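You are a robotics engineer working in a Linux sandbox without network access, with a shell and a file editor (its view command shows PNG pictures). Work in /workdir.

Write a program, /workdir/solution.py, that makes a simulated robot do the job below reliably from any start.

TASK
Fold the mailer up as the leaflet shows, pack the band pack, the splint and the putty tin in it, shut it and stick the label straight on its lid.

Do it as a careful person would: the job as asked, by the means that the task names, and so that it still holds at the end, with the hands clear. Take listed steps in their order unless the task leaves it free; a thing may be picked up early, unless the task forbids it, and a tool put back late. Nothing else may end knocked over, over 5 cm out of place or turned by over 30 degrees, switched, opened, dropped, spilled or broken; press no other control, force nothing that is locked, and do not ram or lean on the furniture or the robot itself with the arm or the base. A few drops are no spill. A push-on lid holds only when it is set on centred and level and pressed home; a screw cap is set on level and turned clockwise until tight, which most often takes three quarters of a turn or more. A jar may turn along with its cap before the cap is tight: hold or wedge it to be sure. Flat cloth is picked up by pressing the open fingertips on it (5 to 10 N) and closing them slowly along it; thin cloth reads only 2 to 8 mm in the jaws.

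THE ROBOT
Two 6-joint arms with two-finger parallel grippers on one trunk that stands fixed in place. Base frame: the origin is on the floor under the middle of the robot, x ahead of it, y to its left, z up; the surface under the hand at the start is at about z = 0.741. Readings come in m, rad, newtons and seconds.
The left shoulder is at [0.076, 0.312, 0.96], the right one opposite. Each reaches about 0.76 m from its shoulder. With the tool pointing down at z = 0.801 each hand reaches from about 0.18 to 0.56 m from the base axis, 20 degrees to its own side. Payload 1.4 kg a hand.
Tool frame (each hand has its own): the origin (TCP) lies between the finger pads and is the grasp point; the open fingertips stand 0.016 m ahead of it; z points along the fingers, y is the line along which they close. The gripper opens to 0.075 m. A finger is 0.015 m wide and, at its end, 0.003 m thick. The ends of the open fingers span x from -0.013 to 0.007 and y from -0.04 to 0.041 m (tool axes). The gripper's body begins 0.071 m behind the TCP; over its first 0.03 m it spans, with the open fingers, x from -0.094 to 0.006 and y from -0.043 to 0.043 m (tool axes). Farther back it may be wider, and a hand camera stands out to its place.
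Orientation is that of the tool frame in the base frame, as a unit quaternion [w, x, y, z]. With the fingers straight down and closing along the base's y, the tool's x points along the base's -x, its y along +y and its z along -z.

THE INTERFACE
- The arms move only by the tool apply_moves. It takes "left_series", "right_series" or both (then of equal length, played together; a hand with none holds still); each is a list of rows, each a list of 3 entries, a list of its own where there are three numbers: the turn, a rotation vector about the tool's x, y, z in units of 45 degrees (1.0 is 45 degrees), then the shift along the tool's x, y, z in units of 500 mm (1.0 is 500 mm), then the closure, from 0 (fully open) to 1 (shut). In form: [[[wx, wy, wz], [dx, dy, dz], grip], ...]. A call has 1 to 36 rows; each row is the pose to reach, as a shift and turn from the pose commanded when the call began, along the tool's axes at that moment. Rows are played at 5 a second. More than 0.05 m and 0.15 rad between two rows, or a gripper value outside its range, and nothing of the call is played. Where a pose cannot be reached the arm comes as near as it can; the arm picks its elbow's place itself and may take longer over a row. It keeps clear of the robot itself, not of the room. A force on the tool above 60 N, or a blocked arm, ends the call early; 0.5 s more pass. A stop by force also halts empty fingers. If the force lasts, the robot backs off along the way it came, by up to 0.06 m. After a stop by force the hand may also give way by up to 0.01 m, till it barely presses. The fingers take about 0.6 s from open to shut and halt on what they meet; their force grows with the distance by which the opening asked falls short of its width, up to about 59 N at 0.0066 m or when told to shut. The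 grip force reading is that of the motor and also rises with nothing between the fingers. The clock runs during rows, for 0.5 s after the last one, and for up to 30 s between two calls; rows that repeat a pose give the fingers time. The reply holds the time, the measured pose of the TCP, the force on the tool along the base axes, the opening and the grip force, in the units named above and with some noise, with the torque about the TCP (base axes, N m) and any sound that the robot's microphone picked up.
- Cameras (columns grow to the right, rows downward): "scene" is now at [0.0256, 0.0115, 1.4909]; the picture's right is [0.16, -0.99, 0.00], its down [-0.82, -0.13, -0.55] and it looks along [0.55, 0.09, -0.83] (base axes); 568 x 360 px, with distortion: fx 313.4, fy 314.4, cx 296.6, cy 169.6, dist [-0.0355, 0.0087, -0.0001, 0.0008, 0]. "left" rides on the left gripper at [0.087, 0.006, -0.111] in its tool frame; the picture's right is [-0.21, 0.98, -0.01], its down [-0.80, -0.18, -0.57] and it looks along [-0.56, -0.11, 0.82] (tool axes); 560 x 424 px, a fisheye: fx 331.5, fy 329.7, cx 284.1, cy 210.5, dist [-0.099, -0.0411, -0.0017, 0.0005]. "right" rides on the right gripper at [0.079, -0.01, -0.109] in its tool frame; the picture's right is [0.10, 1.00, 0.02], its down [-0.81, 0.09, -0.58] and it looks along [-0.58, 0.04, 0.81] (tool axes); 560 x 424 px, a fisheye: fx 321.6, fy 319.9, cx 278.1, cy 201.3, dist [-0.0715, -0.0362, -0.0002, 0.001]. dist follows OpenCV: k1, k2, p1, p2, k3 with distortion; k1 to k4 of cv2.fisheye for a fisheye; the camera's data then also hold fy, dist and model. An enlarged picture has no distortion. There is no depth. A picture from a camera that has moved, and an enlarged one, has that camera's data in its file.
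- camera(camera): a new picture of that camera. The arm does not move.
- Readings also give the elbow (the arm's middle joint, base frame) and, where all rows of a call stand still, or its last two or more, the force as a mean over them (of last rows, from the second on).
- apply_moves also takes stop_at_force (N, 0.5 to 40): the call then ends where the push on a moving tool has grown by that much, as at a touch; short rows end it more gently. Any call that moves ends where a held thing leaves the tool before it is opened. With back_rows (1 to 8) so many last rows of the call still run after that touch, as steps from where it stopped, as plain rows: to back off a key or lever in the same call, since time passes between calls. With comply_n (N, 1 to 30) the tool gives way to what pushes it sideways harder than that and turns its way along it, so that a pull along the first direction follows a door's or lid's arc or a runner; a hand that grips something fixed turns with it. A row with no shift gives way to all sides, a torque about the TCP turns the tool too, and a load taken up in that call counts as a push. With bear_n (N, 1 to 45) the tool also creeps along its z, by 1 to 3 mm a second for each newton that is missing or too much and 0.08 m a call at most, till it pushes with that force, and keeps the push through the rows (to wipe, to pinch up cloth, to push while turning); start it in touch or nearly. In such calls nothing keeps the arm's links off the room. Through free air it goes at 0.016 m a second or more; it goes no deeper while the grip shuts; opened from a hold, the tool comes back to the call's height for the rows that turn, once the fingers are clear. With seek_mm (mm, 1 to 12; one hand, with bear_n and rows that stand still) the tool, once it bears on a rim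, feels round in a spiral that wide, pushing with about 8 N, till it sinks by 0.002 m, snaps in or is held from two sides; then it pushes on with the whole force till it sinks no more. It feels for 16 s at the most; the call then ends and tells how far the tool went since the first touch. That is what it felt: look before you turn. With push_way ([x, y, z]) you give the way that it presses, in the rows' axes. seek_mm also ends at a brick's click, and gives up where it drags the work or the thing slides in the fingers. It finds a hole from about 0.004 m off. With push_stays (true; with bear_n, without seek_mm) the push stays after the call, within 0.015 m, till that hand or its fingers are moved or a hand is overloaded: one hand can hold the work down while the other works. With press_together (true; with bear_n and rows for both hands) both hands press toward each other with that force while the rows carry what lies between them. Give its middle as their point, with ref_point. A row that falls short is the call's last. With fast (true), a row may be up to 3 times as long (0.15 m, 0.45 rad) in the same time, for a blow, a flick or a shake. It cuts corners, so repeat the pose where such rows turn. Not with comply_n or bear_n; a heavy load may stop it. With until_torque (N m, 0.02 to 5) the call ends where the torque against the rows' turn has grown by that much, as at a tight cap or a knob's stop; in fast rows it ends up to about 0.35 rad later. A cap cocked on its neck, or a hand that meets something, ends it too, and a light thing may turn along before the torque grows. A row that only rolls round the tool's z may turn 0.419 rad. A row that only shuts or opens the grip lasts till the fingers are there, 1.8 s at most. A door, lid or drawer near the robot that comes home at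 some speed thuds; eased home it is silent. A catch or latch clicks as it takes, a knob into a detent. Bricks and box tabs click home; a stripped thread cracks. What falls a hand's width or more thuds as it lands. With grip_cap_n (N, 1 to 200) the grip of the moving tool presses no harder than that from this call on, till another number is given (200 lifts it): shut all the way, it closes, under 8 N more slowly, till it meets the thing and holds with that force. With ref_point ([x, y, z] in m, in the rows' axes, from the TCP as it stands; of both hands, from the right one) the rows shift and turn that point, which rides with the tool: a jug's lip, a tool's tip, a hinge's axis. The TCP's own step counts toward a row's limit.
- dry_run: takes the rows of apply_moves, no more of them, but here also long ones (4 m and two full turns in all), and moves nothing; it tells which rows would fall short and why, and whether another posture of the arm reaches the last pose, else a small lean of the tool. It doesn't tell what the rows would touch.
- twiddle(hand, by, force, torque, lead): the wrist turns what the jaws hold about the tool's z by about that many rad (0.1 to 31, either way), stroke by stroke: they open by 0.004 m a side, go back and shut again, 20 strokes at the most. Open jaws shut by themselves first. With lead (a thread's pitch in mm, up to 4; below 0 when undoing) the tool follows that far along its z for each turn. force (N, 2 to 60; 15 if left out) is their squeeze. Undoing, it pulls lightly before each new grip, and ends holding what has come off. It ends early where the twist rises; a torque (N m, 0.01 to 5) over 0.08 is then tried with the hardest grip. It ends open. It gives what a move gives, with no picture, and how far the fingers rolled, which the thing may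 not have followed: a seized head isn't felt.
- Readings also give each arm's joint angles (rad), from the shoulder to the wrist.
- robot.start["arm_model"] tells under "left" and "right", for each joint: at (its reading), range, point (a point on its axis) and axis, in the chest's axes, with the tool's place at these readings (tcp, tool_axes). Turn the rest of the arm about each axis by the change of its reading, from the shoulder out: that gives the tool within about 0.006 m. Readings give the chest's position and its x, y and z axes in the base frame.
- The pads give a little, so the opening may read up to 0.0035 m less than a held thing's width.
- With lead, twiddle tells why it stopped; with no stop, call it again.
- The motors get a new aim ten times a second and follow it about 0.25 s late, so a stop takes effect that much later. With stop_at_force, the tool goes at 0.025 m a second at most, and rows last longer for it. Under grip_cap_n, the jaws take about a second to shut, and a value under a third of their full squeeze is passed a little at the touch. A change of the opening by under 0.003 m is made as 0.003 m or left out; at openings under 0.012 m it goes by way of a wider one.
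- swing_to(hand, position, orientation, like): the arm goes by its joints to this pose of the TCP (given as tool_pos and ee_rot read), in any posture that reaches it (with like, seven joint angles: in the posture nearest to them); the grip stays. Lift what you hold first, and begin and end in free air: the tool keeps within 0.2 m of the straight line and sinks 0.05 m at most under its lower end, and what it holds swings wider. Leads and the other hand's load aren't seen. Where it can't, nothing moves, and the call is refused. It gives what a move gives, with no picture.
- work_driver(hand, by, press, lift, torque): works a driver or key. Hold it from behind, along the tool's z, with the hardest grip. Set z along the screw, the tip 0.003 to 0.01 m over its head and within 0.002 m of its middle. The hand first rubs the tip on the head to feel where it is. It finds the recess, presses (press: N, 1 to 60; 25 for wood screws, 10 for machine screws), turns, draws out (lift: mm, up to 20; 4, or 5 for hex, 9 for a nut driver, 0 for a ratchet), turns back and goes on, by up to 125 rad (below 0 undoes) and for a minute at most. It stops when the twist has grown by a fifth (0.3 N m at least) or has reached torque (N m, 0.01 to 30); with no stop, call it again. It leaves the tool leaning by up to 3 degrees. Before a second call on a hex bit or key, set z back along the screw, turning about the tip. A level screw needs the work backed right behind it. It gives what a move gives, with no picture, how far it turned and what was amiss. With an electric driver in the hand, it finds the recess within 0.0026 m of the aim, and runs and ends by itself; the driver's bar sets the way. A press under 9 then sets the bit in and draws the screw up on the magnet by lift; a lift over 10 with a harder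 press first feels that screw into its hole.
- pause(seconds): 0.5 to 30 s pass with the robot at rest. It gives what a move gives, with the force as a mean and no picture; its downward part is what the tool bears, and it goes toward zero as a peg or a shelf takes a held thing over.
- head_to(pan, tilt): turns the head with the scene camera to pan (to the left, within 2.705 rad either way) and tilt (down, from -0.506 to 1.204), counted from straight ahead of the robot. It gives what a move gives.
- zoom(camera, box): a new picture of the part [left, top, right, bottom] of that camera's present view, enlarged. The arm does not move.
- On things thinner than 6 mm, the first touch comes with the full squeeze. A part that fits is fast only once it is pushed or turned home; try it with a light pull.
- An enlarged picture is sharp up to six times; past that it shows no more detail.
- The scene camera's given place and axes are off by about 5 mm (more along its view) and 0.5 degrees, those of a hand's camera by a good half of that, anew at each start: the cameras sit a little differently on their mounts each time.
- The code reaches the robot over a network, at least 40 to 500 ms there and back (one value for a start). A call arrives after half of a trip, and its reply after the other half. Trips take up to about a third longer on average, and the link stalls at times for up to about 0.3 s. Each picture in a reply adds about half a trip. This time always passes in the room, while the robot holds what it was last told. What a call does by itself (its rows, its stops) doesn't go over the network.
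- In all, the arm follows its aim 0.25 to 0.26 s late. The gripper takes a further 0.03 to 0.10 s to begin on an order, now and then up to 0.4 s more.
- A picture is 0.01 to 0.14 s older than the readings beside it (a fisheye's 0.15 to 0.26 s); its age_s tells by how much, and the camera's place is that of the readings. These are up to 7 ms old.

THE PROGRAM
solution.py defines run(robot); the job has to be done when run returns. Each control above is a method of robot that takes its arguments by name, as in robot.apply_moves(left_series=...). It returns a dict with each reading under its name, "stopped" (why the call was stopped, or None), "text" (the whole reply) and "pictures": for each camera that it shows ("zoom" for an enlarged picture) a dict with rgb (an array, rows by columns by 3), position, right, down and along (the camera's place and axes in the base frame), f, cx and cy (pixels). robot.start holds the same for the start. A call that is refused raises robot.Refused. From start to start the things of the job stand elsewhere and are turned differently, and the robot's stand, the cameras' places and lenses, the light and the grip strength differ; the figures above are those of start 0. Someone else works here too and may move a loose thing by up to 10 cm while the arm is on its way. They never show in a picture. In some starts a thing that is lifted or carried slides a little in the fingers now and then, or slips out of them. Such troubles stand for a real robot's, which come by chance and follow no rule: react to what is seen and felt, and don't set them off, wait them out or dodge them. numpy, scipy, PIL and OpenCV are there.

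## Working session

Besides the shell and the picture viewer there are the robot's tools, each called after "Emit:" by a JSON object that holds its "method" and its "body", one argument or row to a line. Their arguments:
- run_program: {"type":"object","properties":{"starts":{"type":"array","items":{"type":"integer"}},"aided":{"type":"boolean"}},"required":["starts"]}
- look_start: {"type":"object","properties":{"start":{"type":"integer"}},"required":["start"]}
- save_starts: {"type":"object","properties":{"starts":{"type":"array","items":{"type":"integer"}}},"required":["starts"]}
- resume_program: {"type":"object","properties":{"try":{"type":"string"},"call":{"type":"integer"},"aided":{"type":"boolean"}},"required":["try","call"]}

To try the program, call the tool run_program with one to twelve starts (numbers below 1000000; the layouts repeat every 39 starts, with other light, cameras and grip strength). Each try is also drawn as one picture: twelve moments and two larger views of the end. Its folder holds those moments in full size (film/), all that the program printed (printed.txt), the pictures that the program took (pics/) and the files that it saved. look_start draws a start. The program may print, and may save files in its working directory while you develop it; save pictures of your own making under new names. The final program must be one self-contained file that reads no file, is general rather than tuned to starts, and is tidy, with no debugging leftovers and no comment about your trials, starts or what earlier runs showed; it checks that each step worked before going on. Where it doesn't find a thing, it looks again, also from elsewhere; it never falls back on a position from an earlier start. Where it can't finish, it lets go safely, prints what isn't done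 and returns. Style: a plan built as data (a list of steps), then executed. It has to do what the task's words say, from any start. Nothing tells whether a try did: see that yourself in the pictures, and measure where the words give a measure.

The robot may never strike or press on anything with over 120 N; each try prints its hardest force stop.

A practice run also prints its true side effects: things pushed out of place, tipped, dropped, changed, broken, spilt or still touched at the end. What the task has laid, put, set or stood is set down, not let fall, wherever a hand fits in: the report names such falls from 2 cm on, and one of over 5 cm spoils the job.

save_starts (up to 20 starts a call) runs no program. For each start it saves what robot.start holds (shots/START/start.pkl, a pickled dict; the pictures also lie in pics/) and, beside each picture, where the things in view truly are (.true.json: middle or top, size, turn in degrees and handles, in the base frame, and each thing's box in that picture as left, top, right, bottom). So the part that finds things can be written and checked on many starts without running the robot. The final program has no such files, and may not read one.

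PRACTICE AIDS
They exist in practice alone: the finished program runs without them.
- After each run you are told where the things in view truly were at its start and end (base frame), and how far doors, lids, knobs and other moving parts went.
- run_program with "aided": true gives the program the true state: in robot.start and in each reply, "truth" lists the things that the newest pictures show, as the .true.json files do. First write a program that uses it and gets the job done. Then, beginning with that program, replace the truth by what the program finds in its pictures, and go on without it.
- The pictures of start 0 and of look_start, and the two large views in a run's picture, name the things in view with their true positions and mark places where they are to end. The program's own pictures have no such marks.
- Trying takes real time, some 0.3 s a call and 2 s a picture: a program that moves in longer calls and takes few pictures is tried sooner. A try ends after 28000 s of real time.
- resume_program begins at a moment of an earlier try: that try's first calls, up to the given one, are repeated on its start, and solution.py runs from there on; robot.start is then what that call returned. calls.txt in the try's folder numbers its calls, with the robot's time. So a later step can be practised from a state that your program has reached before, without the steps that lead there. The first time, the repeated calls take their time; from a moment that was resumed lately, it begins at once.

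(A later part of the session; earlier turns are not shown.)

```bash
cd /workdir && python3 - <<'E'
for st in (2001,2011,2002,2003,2004,2005,2008,2009,2010):
    L=[l.split() for l in open(f'/workdir/runs/176_start{st}/calls.txt') if l[0].isdigit()]
    T=[float(l[1]) for l in L];N=[l[3] for l in L]
    k=max(i for i in range(1,len(L)-1) if N[i]=='pause' and N[i-1]==N[i+1]=='apply_moves')
    a=k
    while N[a]!='zoom':a-=1
    e=k
    while N[e]!='zoom':e+=1
    print(st,L[a][0],' '.join(('P' if N[i]=='pause' else '' if N[i]=='apply_moves' else N[i])+'%.1f'%(T[i]-T[i-1]) for i in range(a+1,e)))
E
sed -n '/^class Room/,/^def plan_stroke/p' src/motion.py | head -120; sed -n '/^class Rig/,$p' src/motion.py
```

```text
2001 572 6.6 1.4 1.3 3.1 0.8 1.7 3.2 1.9 5.5 5.5 0.8 0.9 0.8 3.7 2.2 1.6 1.8 P1.7 1.0 1.9 2.3 5.3 3.7 1.8 4.7 6.5 6.5 6.5 6.3 4.7 1.6 3.1
2011 623 6.6 1.7 0.9 0.9 0.9 1.4 2.9 0.9 1.7 3.8 1.9 5.3 5.3 1.0 1.0 0.9 3.7 2.4 1.6 2.0 P1.7 1.1 1.9 2.3 4.8 3.0 2.0 3.4 6.5 6.5 6.3 6.3 4.6 1.7 3.3
2002 609 7.0 1.6 0.8 0.9 1.0 1.2 3.2 1.0 1.1 1.6 3.7 1.8 5.2 5.3 0.8 0.8 0.9 3.6 2.4 1.2 1.8 P1.6 1.6 1.8 2.2 4.1 3.1 1.8 3.0 6.3 6.3 6.2 6.3 4.4 1.8 3.3
2003 605 7.3 1.7 1.2 1.6 3.2 1.2 2.0 4.0 2.2 6.2 6.2 1.2 1.3 1.1 4.0 2.9 1.6 2.2 P2.0 1.5 2.0 2.5 5.2 4.8 2.3 3.5 6.8 6.9 6.7 6.2 4.8 2.1 3.8
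2004 625 7.0 1.4 0.9 0.8 0.9 1.2 3.3 0.8 1.8 3.9 1.9 6.3 6.2 0.9 3.6 2.6 1.2 1.9 P1.6 1.6 1.9 2.2 4.9 3.1 1.9 3.4 6.4 6.2 6.3 6.3 4.0 1.7 3.4
2005 608 6.5 1.4 0.9 0.9 0.8 1.3 2.5 0.8 1.7 4.0 1.9 6.3 6.3 0.9 0.8 3.7 2.4 1.4 1.9 P1.6 1.1 1.9 2.0 4.7 3.3 1.9 3.1 6.3 6.3 6.5 6.3 4.4 1.7 3.3
2008 616 6.8 1.5 0.9 0.9 1.3 2.3 1.2 1.8 3.9 1.9 5.5 5.5 0.9 1.2 0.9 3.9 2.3 1.1 1.9 P1.7 1.7 2.0 2.3 3.5 3.2 1.9 3.8 6.4 6.3 6.3 6.4 4.5 1.7 3.3
2009 587 6.4 1.5 0.9 1.3 2.4 1.2 1.9 3.4 2.0 6.5 6.3 0.9 0.9 3.7 2.7 2.1 1.9 P1.7 1.6 2.0 2.3 4.9 4.1 2.0 3.3 6.6 6.5 6.5 5.9 4.8 1.7 3.1
2010 546 7.1 1.6 1.0 1.5 4.2 1.1 1.8 4.1 2.0 7.5 7.4 1.1 1.0 1.1 3.8 2.7 1.4 2.1 P1.8 1.2 2.1 2.4 4.4 2.9 2.0 3.6 6.5 6.4 6.5 6.6 4.5 1.8 3.6
class Room:
    """What one arm has to keep clear of: the table, points of things, the other arm and the robot's trunk."""

    def __init__(self, arm, table, points, other):
        self.arm, self.hand, self.load = arm, arm.hand, arm.load
        self.table, self.points, self.other = table, points, other

    def from_other_arm(self, T, closure):
        arm, arm_radii = arm_balls(self.hand, solve_arm(self.hand, T)[0])
        tool, tool_radii = gripper_balls(T, closure)
        return nearest(np.concatenate([arm, tool], 1), np.concatenate([arm_radii, tool_radii]), *self.other)

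    def from_robot(self, T, closure):
        """The least gap to the other arm and the trunk. The robot guards its trunk by the poses that it reads."""
        q, half = self.arm.read_joints(T), (1 - closure) * FULL_OPENING / 2 / MM
        tool = [(-44, 0, -85), (86, 0, -122), (0, half, 0), (0, -half, 0), (-30, half, -50), (-30, -half, -50)]
        tool = apply(forward(self.hand, q)[0], np.array(tool) * MM)
        parts = np.concatenate([tool, arm_balls(self.hand, q)[0][:, [0, 2, 3, 4]]], 1)
        least_x = np.array([225, 182, 181, 181, 197, 197, 185, 205, 200, 195]) * MM
        trunk = np.maximum(parts[..., 0] - least_x, parts[..., 2] - 0.96).min(1)
        return np.minimum(self.from_other_arm(T, closure), trunk) - self.arm.wariness

    def clearance(self, T, closure, touching=False):
        """The least gap at each pose. A touching tool is forgiven what is close to its fingertips."""
        arm, arm_radii = arm_balls(self.hand, solve_arm(self.hand, T)[0])
        half = (1 - closure) * FULL_OPENING / 2 / MM
        corners = [(x, s * y, z) for x in (7, -95) for s in (-1, 1) for y, z in ((half + 27, -50), (43, -66))]
        corners += [(104, 0, -118), (90, 0, -104)] + ([] if touching else [(0, -half, 17), (0, half, 17)])
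        gaps = np.minimum(apply(T, np.array(corners) * MM)[..., 2].min(1), (arm[..., 2] - arm_radii).min(1))
        gaps -= self.table + CARD
        gaps = np.minimum(gaps, self.from_robot(T, closure))
        left = np.flatnonzero(gaps > -0.02) if len(self.points) else []
        for first in range(0, len(left), 100):
            some = left[first:first + 100]
            back = inverse(T[some]).astype(np.float32) / np.float32(MM)
            x, y, z = np.moveaxis(back[:, :3, :3] @ self.points.T.astype(np.float32) + back[:, :3, 3:], 1, 0)
            away, from_tips = from_gripper(x, y, z, closure)
            if touching:
                away += np.maximum(0, 16 - 0.3 * from_tips)
            gaps[some] = np.minimum.reduce([gaps[some], away.min(1) * MM + self.arm.leeway * touching,
                                            nearest(arm[some, :6], arm_radii[:6], self.points)])
        if self.load and len(self.points) and not touching:
            gaps = np.minimum(gaps, nearest(T[:, None, :3, 3], self.load, self.points))
        return gaps

    def route(self, start, goal, closure, random):
        """Joint vectors of a free way between two poses."""
        ends = np.array([start, goal])
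        end_joints, end_gaps = solve_arm(self.hand, ends)[0], self.clearance(ends, closure)
        weights = np.array([0.4, 0.4, 0.3, 0.2, 0.2, 0.12])

        def free(a, b, margin):
            q = np.linspace(a, b, 3 + int(np.linalg.norm((b - a) * weights) / 0.012))
            off_ends = np.linalg.norm((q[:, None] - end_joints) * weights, axis=2)
            wanted = np.minimum(margin, (end_gaps - 0.002 + 0.08 * off_ends).min(1))
            return np.all(self.clearance(forward(self.hand, q)[0], closure) >= wanted)

        if free(*end_joints, 0.015):
            return end_joints
        for count, spread, margin in ((60, 0.05, 0.015), (200, 0.09, 0.015), (300, 0.04, 0.008), (400, 0.1, 0.004)):
            shares = np.clip(random.uniform(-0.5, 1.5, (count, 1)), 0, 1)
            T = forward(self.hand, end_joints[0] + shares * (end_joints[1] - end_joints[0]))[0]
            T[:, :3, 3] += (random.normal(0, 0.5, (count, 3)) + random.uniform(0, 2.5, (count, 1)) * EZ
                            - random.uniform(0, 1.5, (count, 1)) * T[:, :3, 2]) * spread
            T[:, :3, :3] = T[:, :3, :3] @ rot(random.normal(0, 2 * spread, (count, 3)))
            q, room = solve_arm(self.hand, T)
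            nodes = np.vstack([end_joints, q[(room > 0.05) & (self.clearance(T, closure) > margin)]])
            lengths = np.linalg.norm((nodes[:, None] - nodes) * weights, axis=2) + 0.01
            lengths[0, 1] = lengths[1, 0] = 0
            tried = set()
            for _ in range(150):
                before = dijkstra(lengths, indices=1, return_predecessors=True)[1]
                if before[0] < 0:
                    break
                way = [0]
                while way[-1] != 1:
                    way.append(before[way[-1]])
                for a, b in zip(way, way[1:]):
                    if (a, b) not in tried and not free(nodes[a], nodes[b], margin):
                        lengths[a, b] = lengths[b, a] = 0
                        for node in {a, b} - {0, 1}:
                            lengths[node] *= 1.15
                            lengths[:, node] *= 1.15
                        break
                    tried.add((a, b))
                else:
                    return nodes[way]
        raise Trouble(f"the {self.hand} hand has no free way")


def _turns():
    """Tool orientations spread over all that point down or sideways."""
    turns = []
    for tilt, count in ((0, 1), (12, 8), (24, 12), (35, 16), (45, 24), (54, 24), (66, 24), (78, 24), (90, 24)):
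        for lean in np.arange(count) * 2 * math.pi / count:
            tip_over = rot(tilt * DEG * np.array([math.cos(lean), math.sin(lean), 0]))
            turns += [tip_over @ rot(EZ * heading * DEG) @ axes(-EZ, EX) for heading in range(0, 360, 15)]
    return np.array(turns)


TURNS = _turns()


@dataclass
class Stop:
    """A station of a stroke: the tool poses that would do there, in the work's frame, and what each costs."""

    poses: np.ndarray
    costs: np.ndarray
    angles: dict = field(default_factory=dict)  # the mailer's creases by then
    force: tuple = (0, 0, 0)  # to push with
    at: tuple = TIP  # the point of the tool that pushes
    without: tuple = ()  # what may be brushed
    closure: float = 1.0
    speed: float = 0.07  # of the way to it
    grasps: np.ndarray = None  # for each pose, the number of its grasp: that stays the same from stop to stop
    draws_back: bool = False  # whether the open fingers have to come or go along their own line here
    swing: float = 42  # how far the tool may turn on the way to it


class Rig:
    """The robot, moved by true poses of its tools."""

    def __init__(self, robot):
        self.robot = robot
        self.arms = {hand: Arm(hand, robot.start) for hand in HANDS}
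        self.heard = ""
        self.balked = False  # whether an arm has come too near the robot itself

    def note(self, reply):
        self.heard += reply["text"]
        for arm in self.arms.values():
            arm.update(reply)
        return reply

    def wait(self, seconds=0.5):
        self.note(self.robot.pause(seconds=seconds))

    def come_to_rest(self, hand):
        """After a stop, makes the commanded pose known again: it becomes the one that is read."""
        arm, read = self.arms[hand], self.arms[hand].read
        with contextlib.suppress(self.robot.Refused):
            self.note(self.robot.swing_to(hand=hand, position=read[:3, 3].tolist(), orientation=quaternion(read),
                                          like=reading_from_joints(hand, solve_arm(hand, read)[0])))
        arm.told, arm.sent, arm.astray = read, read, False

    def move(self, paths, speed=0.1, **options):
        """Plays paths of equal length together: {hand: [pose or (pose, closure), ...]}."""
        return self.play(self.rows_along({hand: [(self.arms[hand].to_read(goal[0]), goal[1]) if isinstance(goal, tuple)
                                                 else (self.arms[hand].to_read(goal), None) for goal in path]
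                                          for hand, path in paths.items()}, speed), **options)

    def rows_along(self, paths, speed):
        rows = {hand: [] for hand in paths}
        last = {hand: (self.arms[hand].told, self.arms[hand].closure) for hand in paths}
        for goals, pace in zip(zip(*paths.values()), np.broadcast_to(speed, len(next(iter(paths.values()))))):
            goals = {hand: (T, last[hand][1] if closure is None else closure)
                     for hand, (T, closure) in zip(paths, goals)}
            gaps = np.array([gap(last[hand][0], goals[hand][0]) for hand in paths])
            count = max(1, math.ceil(5 * np.max(gaps / [pace, 0.5]) - 0.05))
            shares = np.arange(1, count + 1) / count
            for hand in paths:
                (A, a), (B, b) = last[hand], goals[hand]
                rows[hand] += zip(blend(A, B, shares), a + (b - a) * shares)
            last = goals
        return rows

    def follow(self, hand, joints, closure):
        """Goes through joint vectors as briskly as rows allow; the fingers move half way."""
        q = np.vstack([np.linspace(a, b, 200) for a, b in zip(joints, joints[1:])])
        T = forward(hand, q)[0]
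        shifts, turns = gap(T[:-1], T[1:])
        rows = np.cumsum(np.maximum(shifts / 0.033, turns / 0.105))
        count = max(1, math.ceil(rows[-1]))
        chosen = np.searchsorted(rows, rows[-1] * np.arange(1, count + 1) / count - 1e-9) + 1
        closures = [self.arms[hand].closure] * (count // 2) + [closure] * count
        return self.play({hand: list(zip(self.arms[hand].to_read(T[chosen]), closures))})

    def play(self, rows, slips=4, **options):
        """Plays rows of read poses and closures; tells whether all were played to the full.

        Card that only brushes both fingers stops the robot like a lost thing: so many such slips are passed over.
        """
        total = len(next(iter(rows.values())))
        size = math.ceil(total / math.ceil(total / 36))
        for first in range(0, total, size):
            series, before = {}, {hand: dict(vars(self.arms[hand])) for hand in rows}
            for hand, steps in rows.items():
                arm, steps = self.arms[hand], steps[first:first + size]
                moves = inverse(arm.sent) @ np.array([arm.send(T) for T, _ in steps])
                series[hand + "_series"] = [[(rotvec(T[:3, :3]) / (45 * DEG)).tolist(), (T[:3, 3] / 0.5).tolist(),
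                                             float(np.clip(closure, 0, 1))] for T, (_, closure) in zip(moves, steps)]
                arm.closure = steps[-1][1]
            try:
                reply = self.note(self.robot.apply_moves(**series, **options))
            except self.robot.Refused as refusal:
                for hand in rows:
                    vars(self.arms[hand]).update(before[hand])
                raise Trouble(f"a move was refused: {refusal}") from refusal
            for hand in rows:
                self.arms[hand].astray |= f"{hand} hand out of reach" in reply["text"]
            self.balked |= bool(re.search("would meet|near the", reply["text"]))
            shortfalls = np.array(re.findall(r"short by (\S+) m and (\S+) rad", reply["text"]), float).reshape(-1, 2)
            if not reply["stopped"] and np.all(shortfalls < (0.008, 0.04)):
                continue
            wanted = {hand: [(arm.told, arm.closure)] for hand, arm in self.arms.items()}
            slipped = re.search(r"row (\d+).*left the tool", reply["text"])
            for hand in HANDS if slipped else rows:
                if reply["stopped"] or self.arms[hand].astray:
                    self.come_to_rest(hand)
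            if not (slipped and slips):
                return False
            rest = {hand: steps[min(first + int(slipped[1]), total) - 1:] for hand, steps in rows.items()}
            wanted.update({hand: steps[:1] for hand, steps in rest.items()})
            return self.play(self.rows_along(wanted, 0.16), slips - 1) and self.play(rest, slips - 1, **options)
        return True

    def grip(self, hand, closure, **options):
        return self.play({hand: [(self.arms[hand].told, closure)] * 2}, **options)

    def release(self, hand, closure):
        """Opens the fingers and only then lifts the cap on their force, as they are slow to begin."""
        self.grip(hand, closure)
        self.grip(hand, closure, grip_cap_n=200)
```

```bash
cd /workdir && ls runs/176_start2011/pics | grep png | sort -n | tail -42 | tr '\n' ' '; echo; ls runs/176_start2001/pics | grep png | sort -n | tail -42 | tr '\n' ' '; python3 -c "
import cv2
a=cv2.imread('runs/176_start2011/film/11_1615s.png');print(a.shape)
f=cv2.imread('runs/176_start2011/film.png')
h,w=a.shape[:2]
c=cv2.resize(a[int(h*.12):int(h*.6),int(w*.7):int(w*1)],(600,600),interpolation=cv2.INTER_CUBIC)
d=cv2.resize(f[660:860,340:540],(600,600),interpolation=cv2.INTER_CUBIC)
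import numpy as np
cv2.imwrite('tmp/m.png',np.hstack([c,d]))"
```

```text
593_zoom.png 609_zoom.png 627_zoom.png 646_zoom.png 665_zoom.png 681_zoom.png 682_scene.png 683_zoom.png 720_zoom.png 721_zoom.png 722_zoom.png 723_zoom.png 724_scene.png 725_zoom.png 728_scene.png 729_scene.png 730_zoom.png 733_scene.png 734_scene.png 735_zoom.png 738_scene.png 739_zoom.png 740_zoom.png 741_scene.png 742_zoom.png 745_scene.png 746_scene.png 747_zoom.png 750_scene.png 751_scene.png 752_zoom.png 755_scene.png 756_zoom.png 757_zoom.png 758_scene.png 759_zoom.png 762_scene.png 763_scene.png 764_zoom.png 767_scene.png 768_scene.png 769_zoom.png 
545_zoom.png 564_zoom.png 581_zoom.png 598_zoom.png 615_zoom.png 629_zoom.png 630_scene.png 631_zoom.png 665_zoom.png 666_zoom.png 667_zoom.png 668_zoom.png 669_scene.png 670_zoom.png 673_scene.png 674_scene.png 675_zoom.png 678_scene.png 679_scene.png 680_zoom.png 683_scene.png 684_zoom.png 685_zoom.png 686_scene.png 687_zoom.png 690_scene.png 691_scene.png 692_zoom.png 695_scene.png 696_scene.png 697_zoom.png 700_scene.png 701_zoom.png 702_zoom.png 703_scene.png 704_zoom.png 707_scene.png 708_scene.png 709_zoom.png 712_scene.png 713_scene.png 714_zoom.png (400, 640, 3)
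```

View /workdir/tmp/m.png

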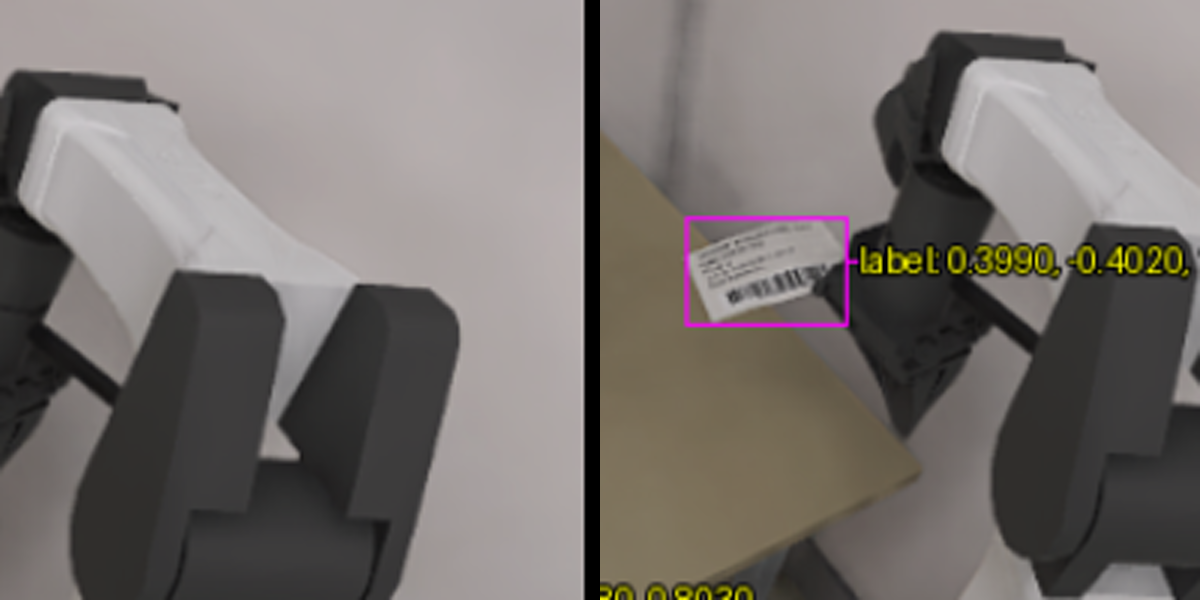

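```bash
cd /workdir && sed -n '/^def from_gripper/,/^class Room/p' src/motion.py; grep -n "def box_points" -A10 src/*.py; cat > tmp/labs.py <<'E'
import json,glob
b=rsnap('175_start426','stick the label',0)
def lab(st):
    for f in glob.glob(f'/workdir/shots/{st}/pics/*.true.json')+glob.glob(f'/workdir/shots/{1014+st if st<25 else 975+st}/pics/*.true.json'):
        for t in json.load(open(f))['things']:
            if t['name']=='label': return t
M0=b.mailer.copy()
b.things.pop('leaflet')
for h,a in b.arms.items(): a.read=a.told=a.sent=a.to_read(PARKED[h]);a.closure=1.0
def setup(st,y=0.07):
    t=lab(st)
    b.label=level(*t['centre'][:2],M0[2,3]+0.072,(t['yaw'])*DEG)
    b.things["feeder"] = box_points(b.label @ FEEDER_FOOT, FEEDER)
    b.things["glue"] = box_points(b.label @ pose(None, (0, -0.04, -0.03)), np.array([0.15, 0.05, 0.045]))
    b.shift(level(0.41,y,M0[2,3],-90*DEG))
E
sh p.sh <<'E'
exec(open('tmp/labs.py').read())
np.set_printoptions(formatter={'float':lambda v:'%.0f'%v},linewidth=200)
for st in (12,22,13,14,15,16,19,20,21,25,36):
    setup(st,0.07 if st!=22 else 0.05)
    peeling = label_peeling(inverse(b.mailer) @ b.label)
    s = b.plan("right", peeling + label_laying())
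    q=b.room('right').route(PARKED['right'],s.poses[0],s.stops[0].closure,b.random)
    Q=np.vstack([np.linspace(a,c,30) for a,c in zip(q,q[1:])]);T=forward('right',Q)[0]
    G=inverse(b.label)@T
    rail=apply(G,np.array([[-94,55,-75]])*MM)[:,0]/MM
    d=np.linalg.norm(rail-(50,-40,0),axis=1);k=d.argmin()
    print(st,len(q),'min',d[k].round(),'at',k,rail[k],'clear',b.room('right').clearance(T,s.stops[0].closure)[-20::2]/MM)
    if st in(12,22): print(apply(inverse(b.label)@s.poses[:8],np.array([[-94,55,-75]])*MM)[:,0]/MM)
E
```

```text
def from_gripper(x, y, z, closure):
    """Roughly how far points in the tool's frame are from the gripper, all in mm."""
    half = (1 - closure) * FULL_OPENING / 2 / MM
    out, ahead, wide = np.abs(y) - half, z - 16, np.abs(x + 44) - 51
    finger = np.maximum.reduce([-out, out - 27, 0.94 * (out - 2.5) + 0.35 * ahead, wide, ahead, -66 - z,
                                0.79 * ahead - 0.61 * (x + 7)])
    plate = np.maximum.reduce([wide, np.abs(y) - 43, np.abs(z + 76) - 14])
    motor = np.maximum(np.sqrt((x + 47) ** 2 + y ** 2) - 34, np.abs(z + 120) - 35)
    camera = np.sqrt((x - np.clip(x, -20, 86)) ** 2 + y ** 2 + (z + 122) ** 2) - np.clip(x / 4, 8, 20)
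    return np.minimum.reduce([finger, plate, motor, camera]), np.sqrt(x ** 2 + out ** 2 + ahead ** 2)


def nearest(centres, radii, points, reach=0.0):
    """For each set of balls, its least distance from points (or from balls with the radii in reach)."""
    flat, points = centres.reshape(-1, 3).astype(np.float32), points.astype(np.float32)
    squares = (flat ** 2).sum(1)[:, None] - 2 * flat @ points.T + (points ** 2).sum(1)
    least = (np.sqrt(np.maximum(squares, 0)) - np.float32(reach)).min(1)
    return (least.reshape(centres.shape[:2]) - radii).min(1)


class Room:
src/survey.py:38:def box_points(T, size, step=0.02):
src/survey.py-39-    """Points on the sides and top of a box that stands on the origin of T."""
src/survey.py-40-    grid = np.stack(np.meshgrid(*[np.linspace(-0.5, 0.5, 2 + int(s / step)) for s in size]), -1).reshape(-1, 3)
src/survey.py-41-    grid = grid[(np.abs(grid).max(1) == 0.5) & (grid[:, 2] > -0.5)]
src/survey.py-42-    return apply(T, (grid + [0, 0, 0.5]) * size)
src/survey.py-43-
src/survey.py-44-
src/survey.py-45-def rim_of(size, round_=False):
src/survey.py-46-    """Points round a rectangle or an ellipse, and the outward direction at each."""
src/survey.py-47-    square = [(-1, -1, 0), (1, -1, 0), (1, 1, 0), (-1, 1, 0)]
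src/survey.py-48-    corners = rot(np.outer(np.arange(24) * 15 * DEG, EZ)) @ EX if round_ else squareTraceback (most recent call last):
  File "/workdir/tmp/t.py", line 4, in <module>
    exec(open('tmp/labs.py').read())
         ~~~~^^^^^^^^^^^^^^^
FileNotFoundError: [Errno 2] No such file or directory: 'tmp/labs.py'
```

```bash
cd /workdir && sh p.sh <<'E'
exec(open('/workdir/tmp/labs.py').read())
np.set_printoptions(formatter={'float':lambda v:'%.0f'%v},linewidth=200)
for st in (12,22,13,14,15,16,19,20,21,25,36):
    setup(st,0.07 if st!=22 else 0.05)
    peeling = label_peeling(inverse(b.mailer) @ b.label)
    s = b.plan("right", peeling + label_laying())
    q=b.room('right').route(PARKED['right'],s.poses[0],s.stops[0].closure,b.random)
    Q=np.vstack([np.linspace(a,c,30) for a,c in zip(q,q[1:])]);T=forward('right',Q)[0]
    G=inverse(b.label)@T
    rail=apply(G,np.array([[-94,55,-75]])*MM)[:,0]/MM
    d=np.linalg.norm(rail-(50,-40,0),axis=1);k=d.argmin()
    print(st,len(q),'min',d[k].round(),'at',k,rail[k],'clear',b.room('right').clearance(T,s.stops[0].closure)[-20::2]/MM)
    if st in(12,22): print(apply(inverse(b.label)@s.poses[:8],np.array([[-94,55,-75]])*MM)[:,0]/MM)
E
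```

```text
12 3 min 101.0 at 22 [72 -132 36] clear [21 20 18 18 17 16 14 13 13 12]
[[-41 -181 -40]
 [-44 -136 -45]
 [-44 -136 -45]
 [-44 -143 -12]
 [-38 -146 -19]
 [-31 -149 -24]
 [-36 -144 31]
 [-44 -140 82]]
22 3 min 149.0 at 22 [71 -160 85] clear [24 21 19 16 16 16 14 14 14 12]
[[-21 -196 0]
 [-30 -152 -29]
 [-30 -152 -29]
 [-30 -154 -9]
 [-24 -156 -13]
 [-17 -158 -18]
 [-22 -154 36]
 [-30 -151 85]]
13 3 min 173.0 at 59 [-41 -186 -3] clear [30 27 25 23 20 18 16 14 14 13]
14 3 min 82.0 at 18 [53 -112 40] clear [25 23 22 20 19 17 15 13 15 12]
15 3 min 175.0 at 55 [-71 -166 -7] clear [57 58 56 47 43 35 29 24 17 13]
16 3 min 129.0 at 15 [-12 -55 112] clear [29 28 27 26 24 22 15 13 12 14]
19 3 min 130.0 at 17 [26 -109 107] clear [30 29 26 23 20 18 16 13 15 13]
20 3 min 171.0 at 53 [-85 -144 18] clear [62 50 38 26 24 21 15 6 8 4]
21 3 min 163.0 at 48 [-43 -173 19] clear [52 44 38 34 30 24 20 17 15 12]
25 3 min 151.0 at 22 [34 -177 62] clear [17 16 15 14 14 13 13 12 11 11]
36 3 min 130.0 at 17 [28 -79 122] clear [24 24 25 25 22 19 17 15 14 11]
```

```bash
cd /workdir && sh b.sh clean && grep -n "def spot_label" -A50 src/*.py | cut -d- -f3- | head -60; python3 - <<'E'
exec(open('/workdir/tmp/lv.py').read())
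ims=[]
for run,n in (('176_start2011',682),('176_start2001',630)):
    b=surveyed(run)
    w=seen(b,run,n);z=seen(b,run,n+1)
    g=spot_label(w,b.mailer[2,3],b.table_hue);l=fit_label(z,g)
    print(g[:3,3]*1000,yaw_of(g)/DEG,l[:3,3]*1000,yaw_of(l)/DEG)
    ims+=[w.raw,z.raw]
mont(ims,2)
E
```

```text
src/survey.py:180:def spot_label(view, height, table):
    """About where the white label lies on its dark feeder, or None."""
    gain = whiteness(view, table) + 0.6 * tealness(view.rgb)
    middle = np.array([0.55, 0, height + FEEDER[2]])
    place, gain = best_rectangle(view, gain, middle, 0.55, LABEL + 0.006, range(-180, 0, 8), 5 * MM)
    return place if gain > 0.5 else None


def fit_label(view, guess):
    """The label's pose from a close view, or None."""
    points, outward = rim_of(LABEL)
    light = cv2.morphologyEx(view.rgb.min(-1), cv2.MORPH_CLOSE, np.ones((11, 11)))
    start, spread = np.array([*guess[:3, 3], yaw_of(guess)]), np.array([0.01, 0.01, 0.0003, 0.1])
    x, agree = fit_outline(view, light, lambda x: apply(level(*x), [points, points + MM * outward]),
                           start, spread, (24, 14, 8, 4, 3))
    return level(*x) if agree.mean() > 0.55 else None
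[650 -160 815] -116.00000000000001 [646 -160 815] -113.21342750780458
[660 -150 813] -108.0 [657 -153 813] -109.05639565235349
```

View /workdir/tmp/m.png

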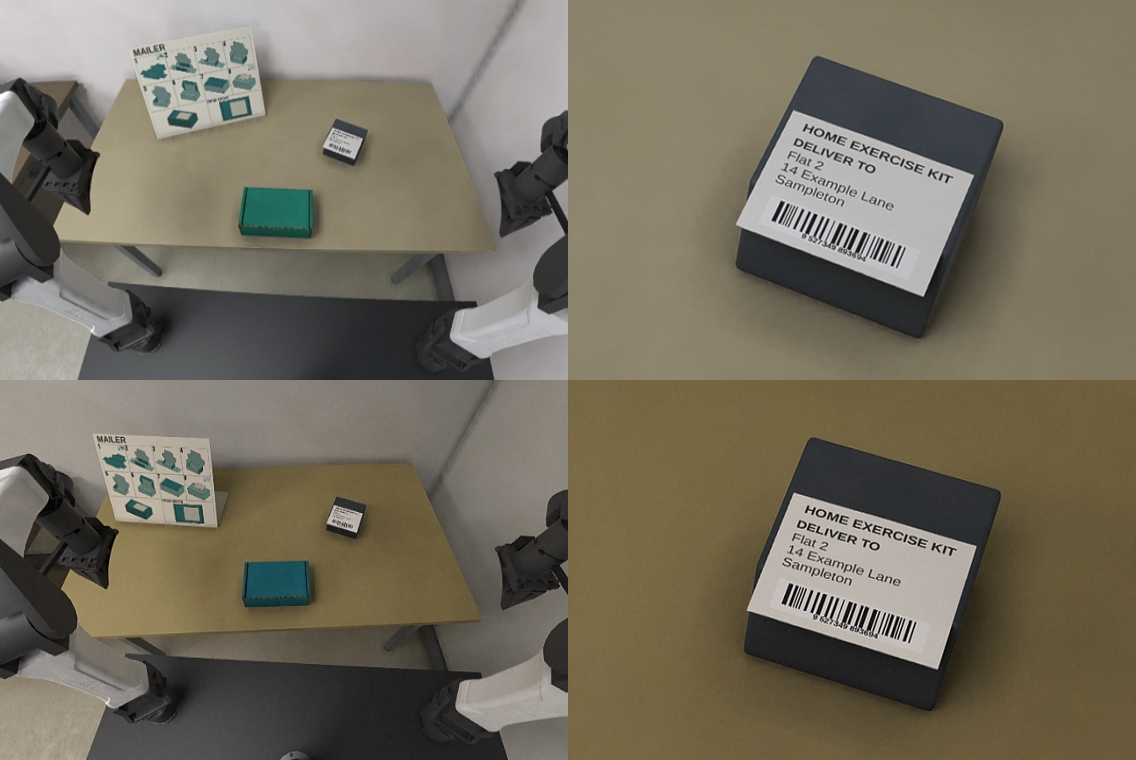

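```bash
cd /workdir && cat b.sh r.sh; cat src/plan.py; sed -n '/^def camera_over_blank/,/^def has_moved/p' src/look.py; for d in runs/*; do s=${d##*start}; m=$((s%39)); if [ $m = 12 -o $m = 22 -o $m = 25 ]; then echo $d $m $(tail -1 $d/printed.txt | cut -c1-80); fi; done 2>/dev/null | tail
```

```text
cd /workdir; cat src/core.py src/blank.py src/sight.py src/survey.py src/motion.py src/look.py src/work.py src/fold.py src/pack.py src/slide.py src/shut.py src/label.py src/plan.py > clean.py
if [ "$1" = clean ]; then cp clean.py solution.py; else cat clean.py exp/dev.py ${1:+exp/$1.py} > solution.py; fi; python3 -m py_compile solution.py
# sh r.sh RUN CALL EXP : builds a resuming solution.py
cd /workdir; sh b.sh $3; python3 tools/res.py $1 $2 >> solution.py; python3 -m py_compile solution.py


# ---------------------------------------------------------------- the plan

@dataclass
class Step:
    what: str
    action: Callable  # takes the bench and the number of earlier attempts
    measure: Callable  # takes the bench and tells how far the step has got
    goal: float = 0.5
    kept: float = 0.5  # what will do once it is done, or has been tried three times
    stand: Stand = None
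    tries: int = 5
    rehearsal: Callable = None  # what has to be possible at the stand, if not the action itself


def crease(name):
    return lambda bench: bench.angles[name]


def edge_height(bench, hand):
    """About how far (mm) the edge of a side wall stands off the table."""
    return (130 * bench.angles[f"{hand} outer"] + 40 * rolled(bench.angles, hand)) * DEG


def ear_height(bench):
    """An ear is wanted as a handle till the back wall is up."""
    return 90 if bench.angles["back"] > 33 else max(map(bench.angles.get, BACK_EARS))


def wing_flatness(bench, hand):
    """A wing has to stay flat till its side is locked."""
    return 0 if f"{hand} side" in bench.achieved else -bench.angles[f"{hand} wing"]


def achieved(what):
    return lambda bench: what in bench.achieved


AS_IT_LIES = Stand()
OPEN = Stand(0.395)
CLEAR_BEHIND = replace(OPEN, hidden=((-70, 240, 120), (70, 240, 120)))
BY_THE_SIDE = {hand: Stand(0.41, ((SIDE[hand] * 250, 0, 50),)) for hand in HANDS}
TRAY = Stand(0.41)
ASKEW = {hand: replace(TRAY, yaw=-90 - SIDE[hand] * 14) for hand in HANDS}

PLAN = [
    Step("find the things", survey, achieved("survey")),
    *[Step(f"gauge the {hand} hand", partial(calibrate, hand=hand), achieved(f"{hand} hand")) for hand in HANDS],
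    Step("prise up an ear", prise_ear, ear_height, 10, 8, AS_IT_LIES),
    Step("raise the ear as a handle", raise_ear, ear_height, 30, 24, AS_IT_LIES),
    Step("crease the front wall", partial(crease_wall, wall="front", spots=((50, -86), (75, -86), (25, -86))),
         crease("front"), 7, 6, OPEN),
    Step("lift the front wall", partial(raise_front, over=137), crease("front"), 68, 50, OPEN),
    Step("lift the lid", lift_back, crease("back"), 36, 33, CLEAR_BEHIND),
    Step("stand the back wall up", raise_back, crease("back"), 82, 58, OPEN),
    Step("stand the front wall up", partial(raise_front, over=161), crease("front"), 83, 72, OPEN),
    *[Step(f"turn in the {ear}", partial(fold_ear, ear=ear), crease(ear), 65, 45, OPEN)
      for ear in ("left back ear", "left front ear", "right back ear", "right front ear")],
    *[step for hand in HANDS for step in (
        Step(f"crease the {hand} side",
             partial(crease_wall, wall=f"{hand} outer", spots=((152, -30), (156, -48), (156, -10))),
             partial(edge_height, hand=hand), 12, 8, TRAY),
        Step(f"raise the {hand} side", partial(raise_side, hand=hand),
             crease(f"{hand} outer"), 36, 25, BY_THE_SIDE[hand]))],
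    *[step for hand in HANDS for step in (
        Step(f"flatten the {hand} wing", partial(flatten_wing, hand=hand),
             partial(wing_flatness, hand=hand), -7, -11, ASKEW[hand]),
        Step(f"lock the {hand} side", partial(lock_side, hand=hand), achieved(f"{hand} side"), stand=TRAY, tries=7))],
    *[Step(f"pack the {name}", partial(pack, name=name), achieved(name), stand=TRAY, tries=9,
           rehearsal=partial(have_in_view, name=name)) for name in ITEMS],
    Step("bend the lid's wings", bend_wings,
         lambda bench: min(bench.angles[f"{hand} wing"] for hand in HANDS), 35, 25, TRAY),
    Step("bend the tuck flap", bend_tuck, crease("tuck"), 37, 30, TRAY),
    Step("fold the tuck flap", fold_tuck, crease("tuck"), 60, 56, TRAY),
    *[Step(f"fold the {hand} wing", partial(fold_wing, hand=hand), crease(f"{hand} wing"), 81, 78, TRAY)
      for hand in HANDS],
    Step("shut the lid", shut_lid, crease("lid"), 61, 61, TRAY),
    Step("press the lid home", press_lid, crease("lid"), 86, 61, AS_IT_LIES),
    Step("stick the label on", stick_label, achieved("label"), tries=4),
    Step("see that the lid has stayed shut", press_lid, crease("lid"), 86, 86, AS_IT_LIES),
]


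def perform(bench, step, attempt):
    """One attempt at a step, and a look at what came of it."""
    bench.whim = bench.random.normal(0, 0.3 * min(attempt // 2, 2), (3, 3))
    for arm in bench.arms.values():
        arm.wariness = arm.wariness + 8 * MM if attempt and bench.rig.balked else 0.0
        arm.leeway = min(arm.leeway + 1.5 * MM * bench.troubled, 6 * MM) if attempt else 0.0
    bench.rig.balked = bench.troubled = False
    with bench.trying(step.what):
        if step.stand:
            bring_to(bench, attempt, step.stand, partial(step.rehearsal or step.action, attempt=attempt))
        step.action(bench, attempt)
    if step.stand:
        with contextlib.suppress(*MISHAPS):
            find_mailer(bench)


def execute(bench, plan):
    """Always works on the first step that is not done; gives the steps that are left."""
    while True:
        left = [step for step in plan if step.measure(bench) < (step.kept if step.what in bench.passed else step.goal)]
        bench.passed |= {step.what for step in plan[:plan.index(left[0]) if left else None]}
        if not left or bench.attempts[left[0].what] >= left[0].tries:
            return left
        step = left[0]
        (bench.passed.add if bench.attempts[step.what] == 2 else bench.passed.discard)(step.what)
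        perform(bench, step, bench.attempts[step.what])
        bench.attempts[step.what] += 1


def run(robot):
    bench = Bench(Rig(robot))
    left = execute(bench, PLAN)
    bench.recover()
    print("Not done: " + "; ".join(step.what for step in left) if left else "Done.")
def camera_over_blank(view, mailer):
    """The true pose of a hand's camera that sees the flat blank, or None."""
    teal, red, outline = tealness(view.rgb), view.rgb[..., 0], apply(mailer, BLANK_OUTLINE)
    table = greenness(view.rgb) < -0.1 * red - 3
    if table.mean() < 0.02:
        return None
    fingers = cv2.erode(((teal < 0.3) & (red < 0.5 * np.median(red[table]))).astype(np.uint8), np.ones((5, 5)))
    hidden = np.where(cv2.dilate(fingers, np.ones((11, 11))) > 0, np.float32(np.nan), np.float32(0))
    flanks, teal = outline[0] + np.multiply.outer((-7, 7), outline[1] - outline[0]), teal + hidden
    turns = np.stack(np.meshgrid(*[np.linspace(-8, 8, 9) * DEG] * 3), -1).reshape(-1, 3)
    view.pose = max(view.pose @ pose(rot(turns)),
                    key=lambda T: np.nansum(-np.diff(sample(teal, view.project(flanks, T)), axis=0)))
    place, agreeing = fit_camera(view, greenness(view.rgb) + hidden, outline, (0.04, 0.015), (24, 16, 10, 6, 4, 3))
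    return place if agreeing > 110 else None


def calibrate(bench, attempt, hand):
    """Learns how a hand's true pose differs from the read one, from its camera's views of the flat blank."""
    arm, mailer, seen = bench.arms[hand], bench.mailer, []

    def misses(x):
        q, cameras = (np.array(part) for part in zip(*seen))
        errors = Arm.USUAL + x * Arm.SPREAD
        off = inverse(cameras @ inverse(arm.camera_mount(errors))) @ arm.true_at(q, gravity_torques(hand, q), errors)
        return np.concatenate([off[:, :3, 3].ravel() / 0.0008, rotvec(off[:, :3, :3]).ravel() / 0.004, x])

    arm.errors = Arm.USUAL
    for T in viewpoints(bench, hand, 10):
        bench.travel(hand, T, 0)
        if (camera := camera_over_blank(hand_view(bench, hand), mailer)) is not None:
            seen.append((solve_arm(hand, arm.read)[0], camera))
            fit = least_squares(misses, np.zeros(len(Arm.USUAL)), loss="soft_l1", f_scale=2)
            arm.errors = Arm.USUAL + fit.x * Arm.SPREAD
    bench.step_back()
    find_mailer(bench)
    if len(seen) >= 7 and np.percentile(np.abs(fit.fun), 85) < 2.5 + attempt and gap(mailer, bench.mailer)[0] < 2 * MM:
        bench.achieved.add(f"{hand} hand")
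runs/127_start51 12
runs/130_start51 12
runs/135_start51 12
runs/136_start51 12
runs/137_start51 12
runs/150_start298 25
runs/154_start324 12
runs/166_start334 22
runs/176_start2001 12 Not done: stick the label on
runs/176_start2011 22 Not done: stick the label on
```

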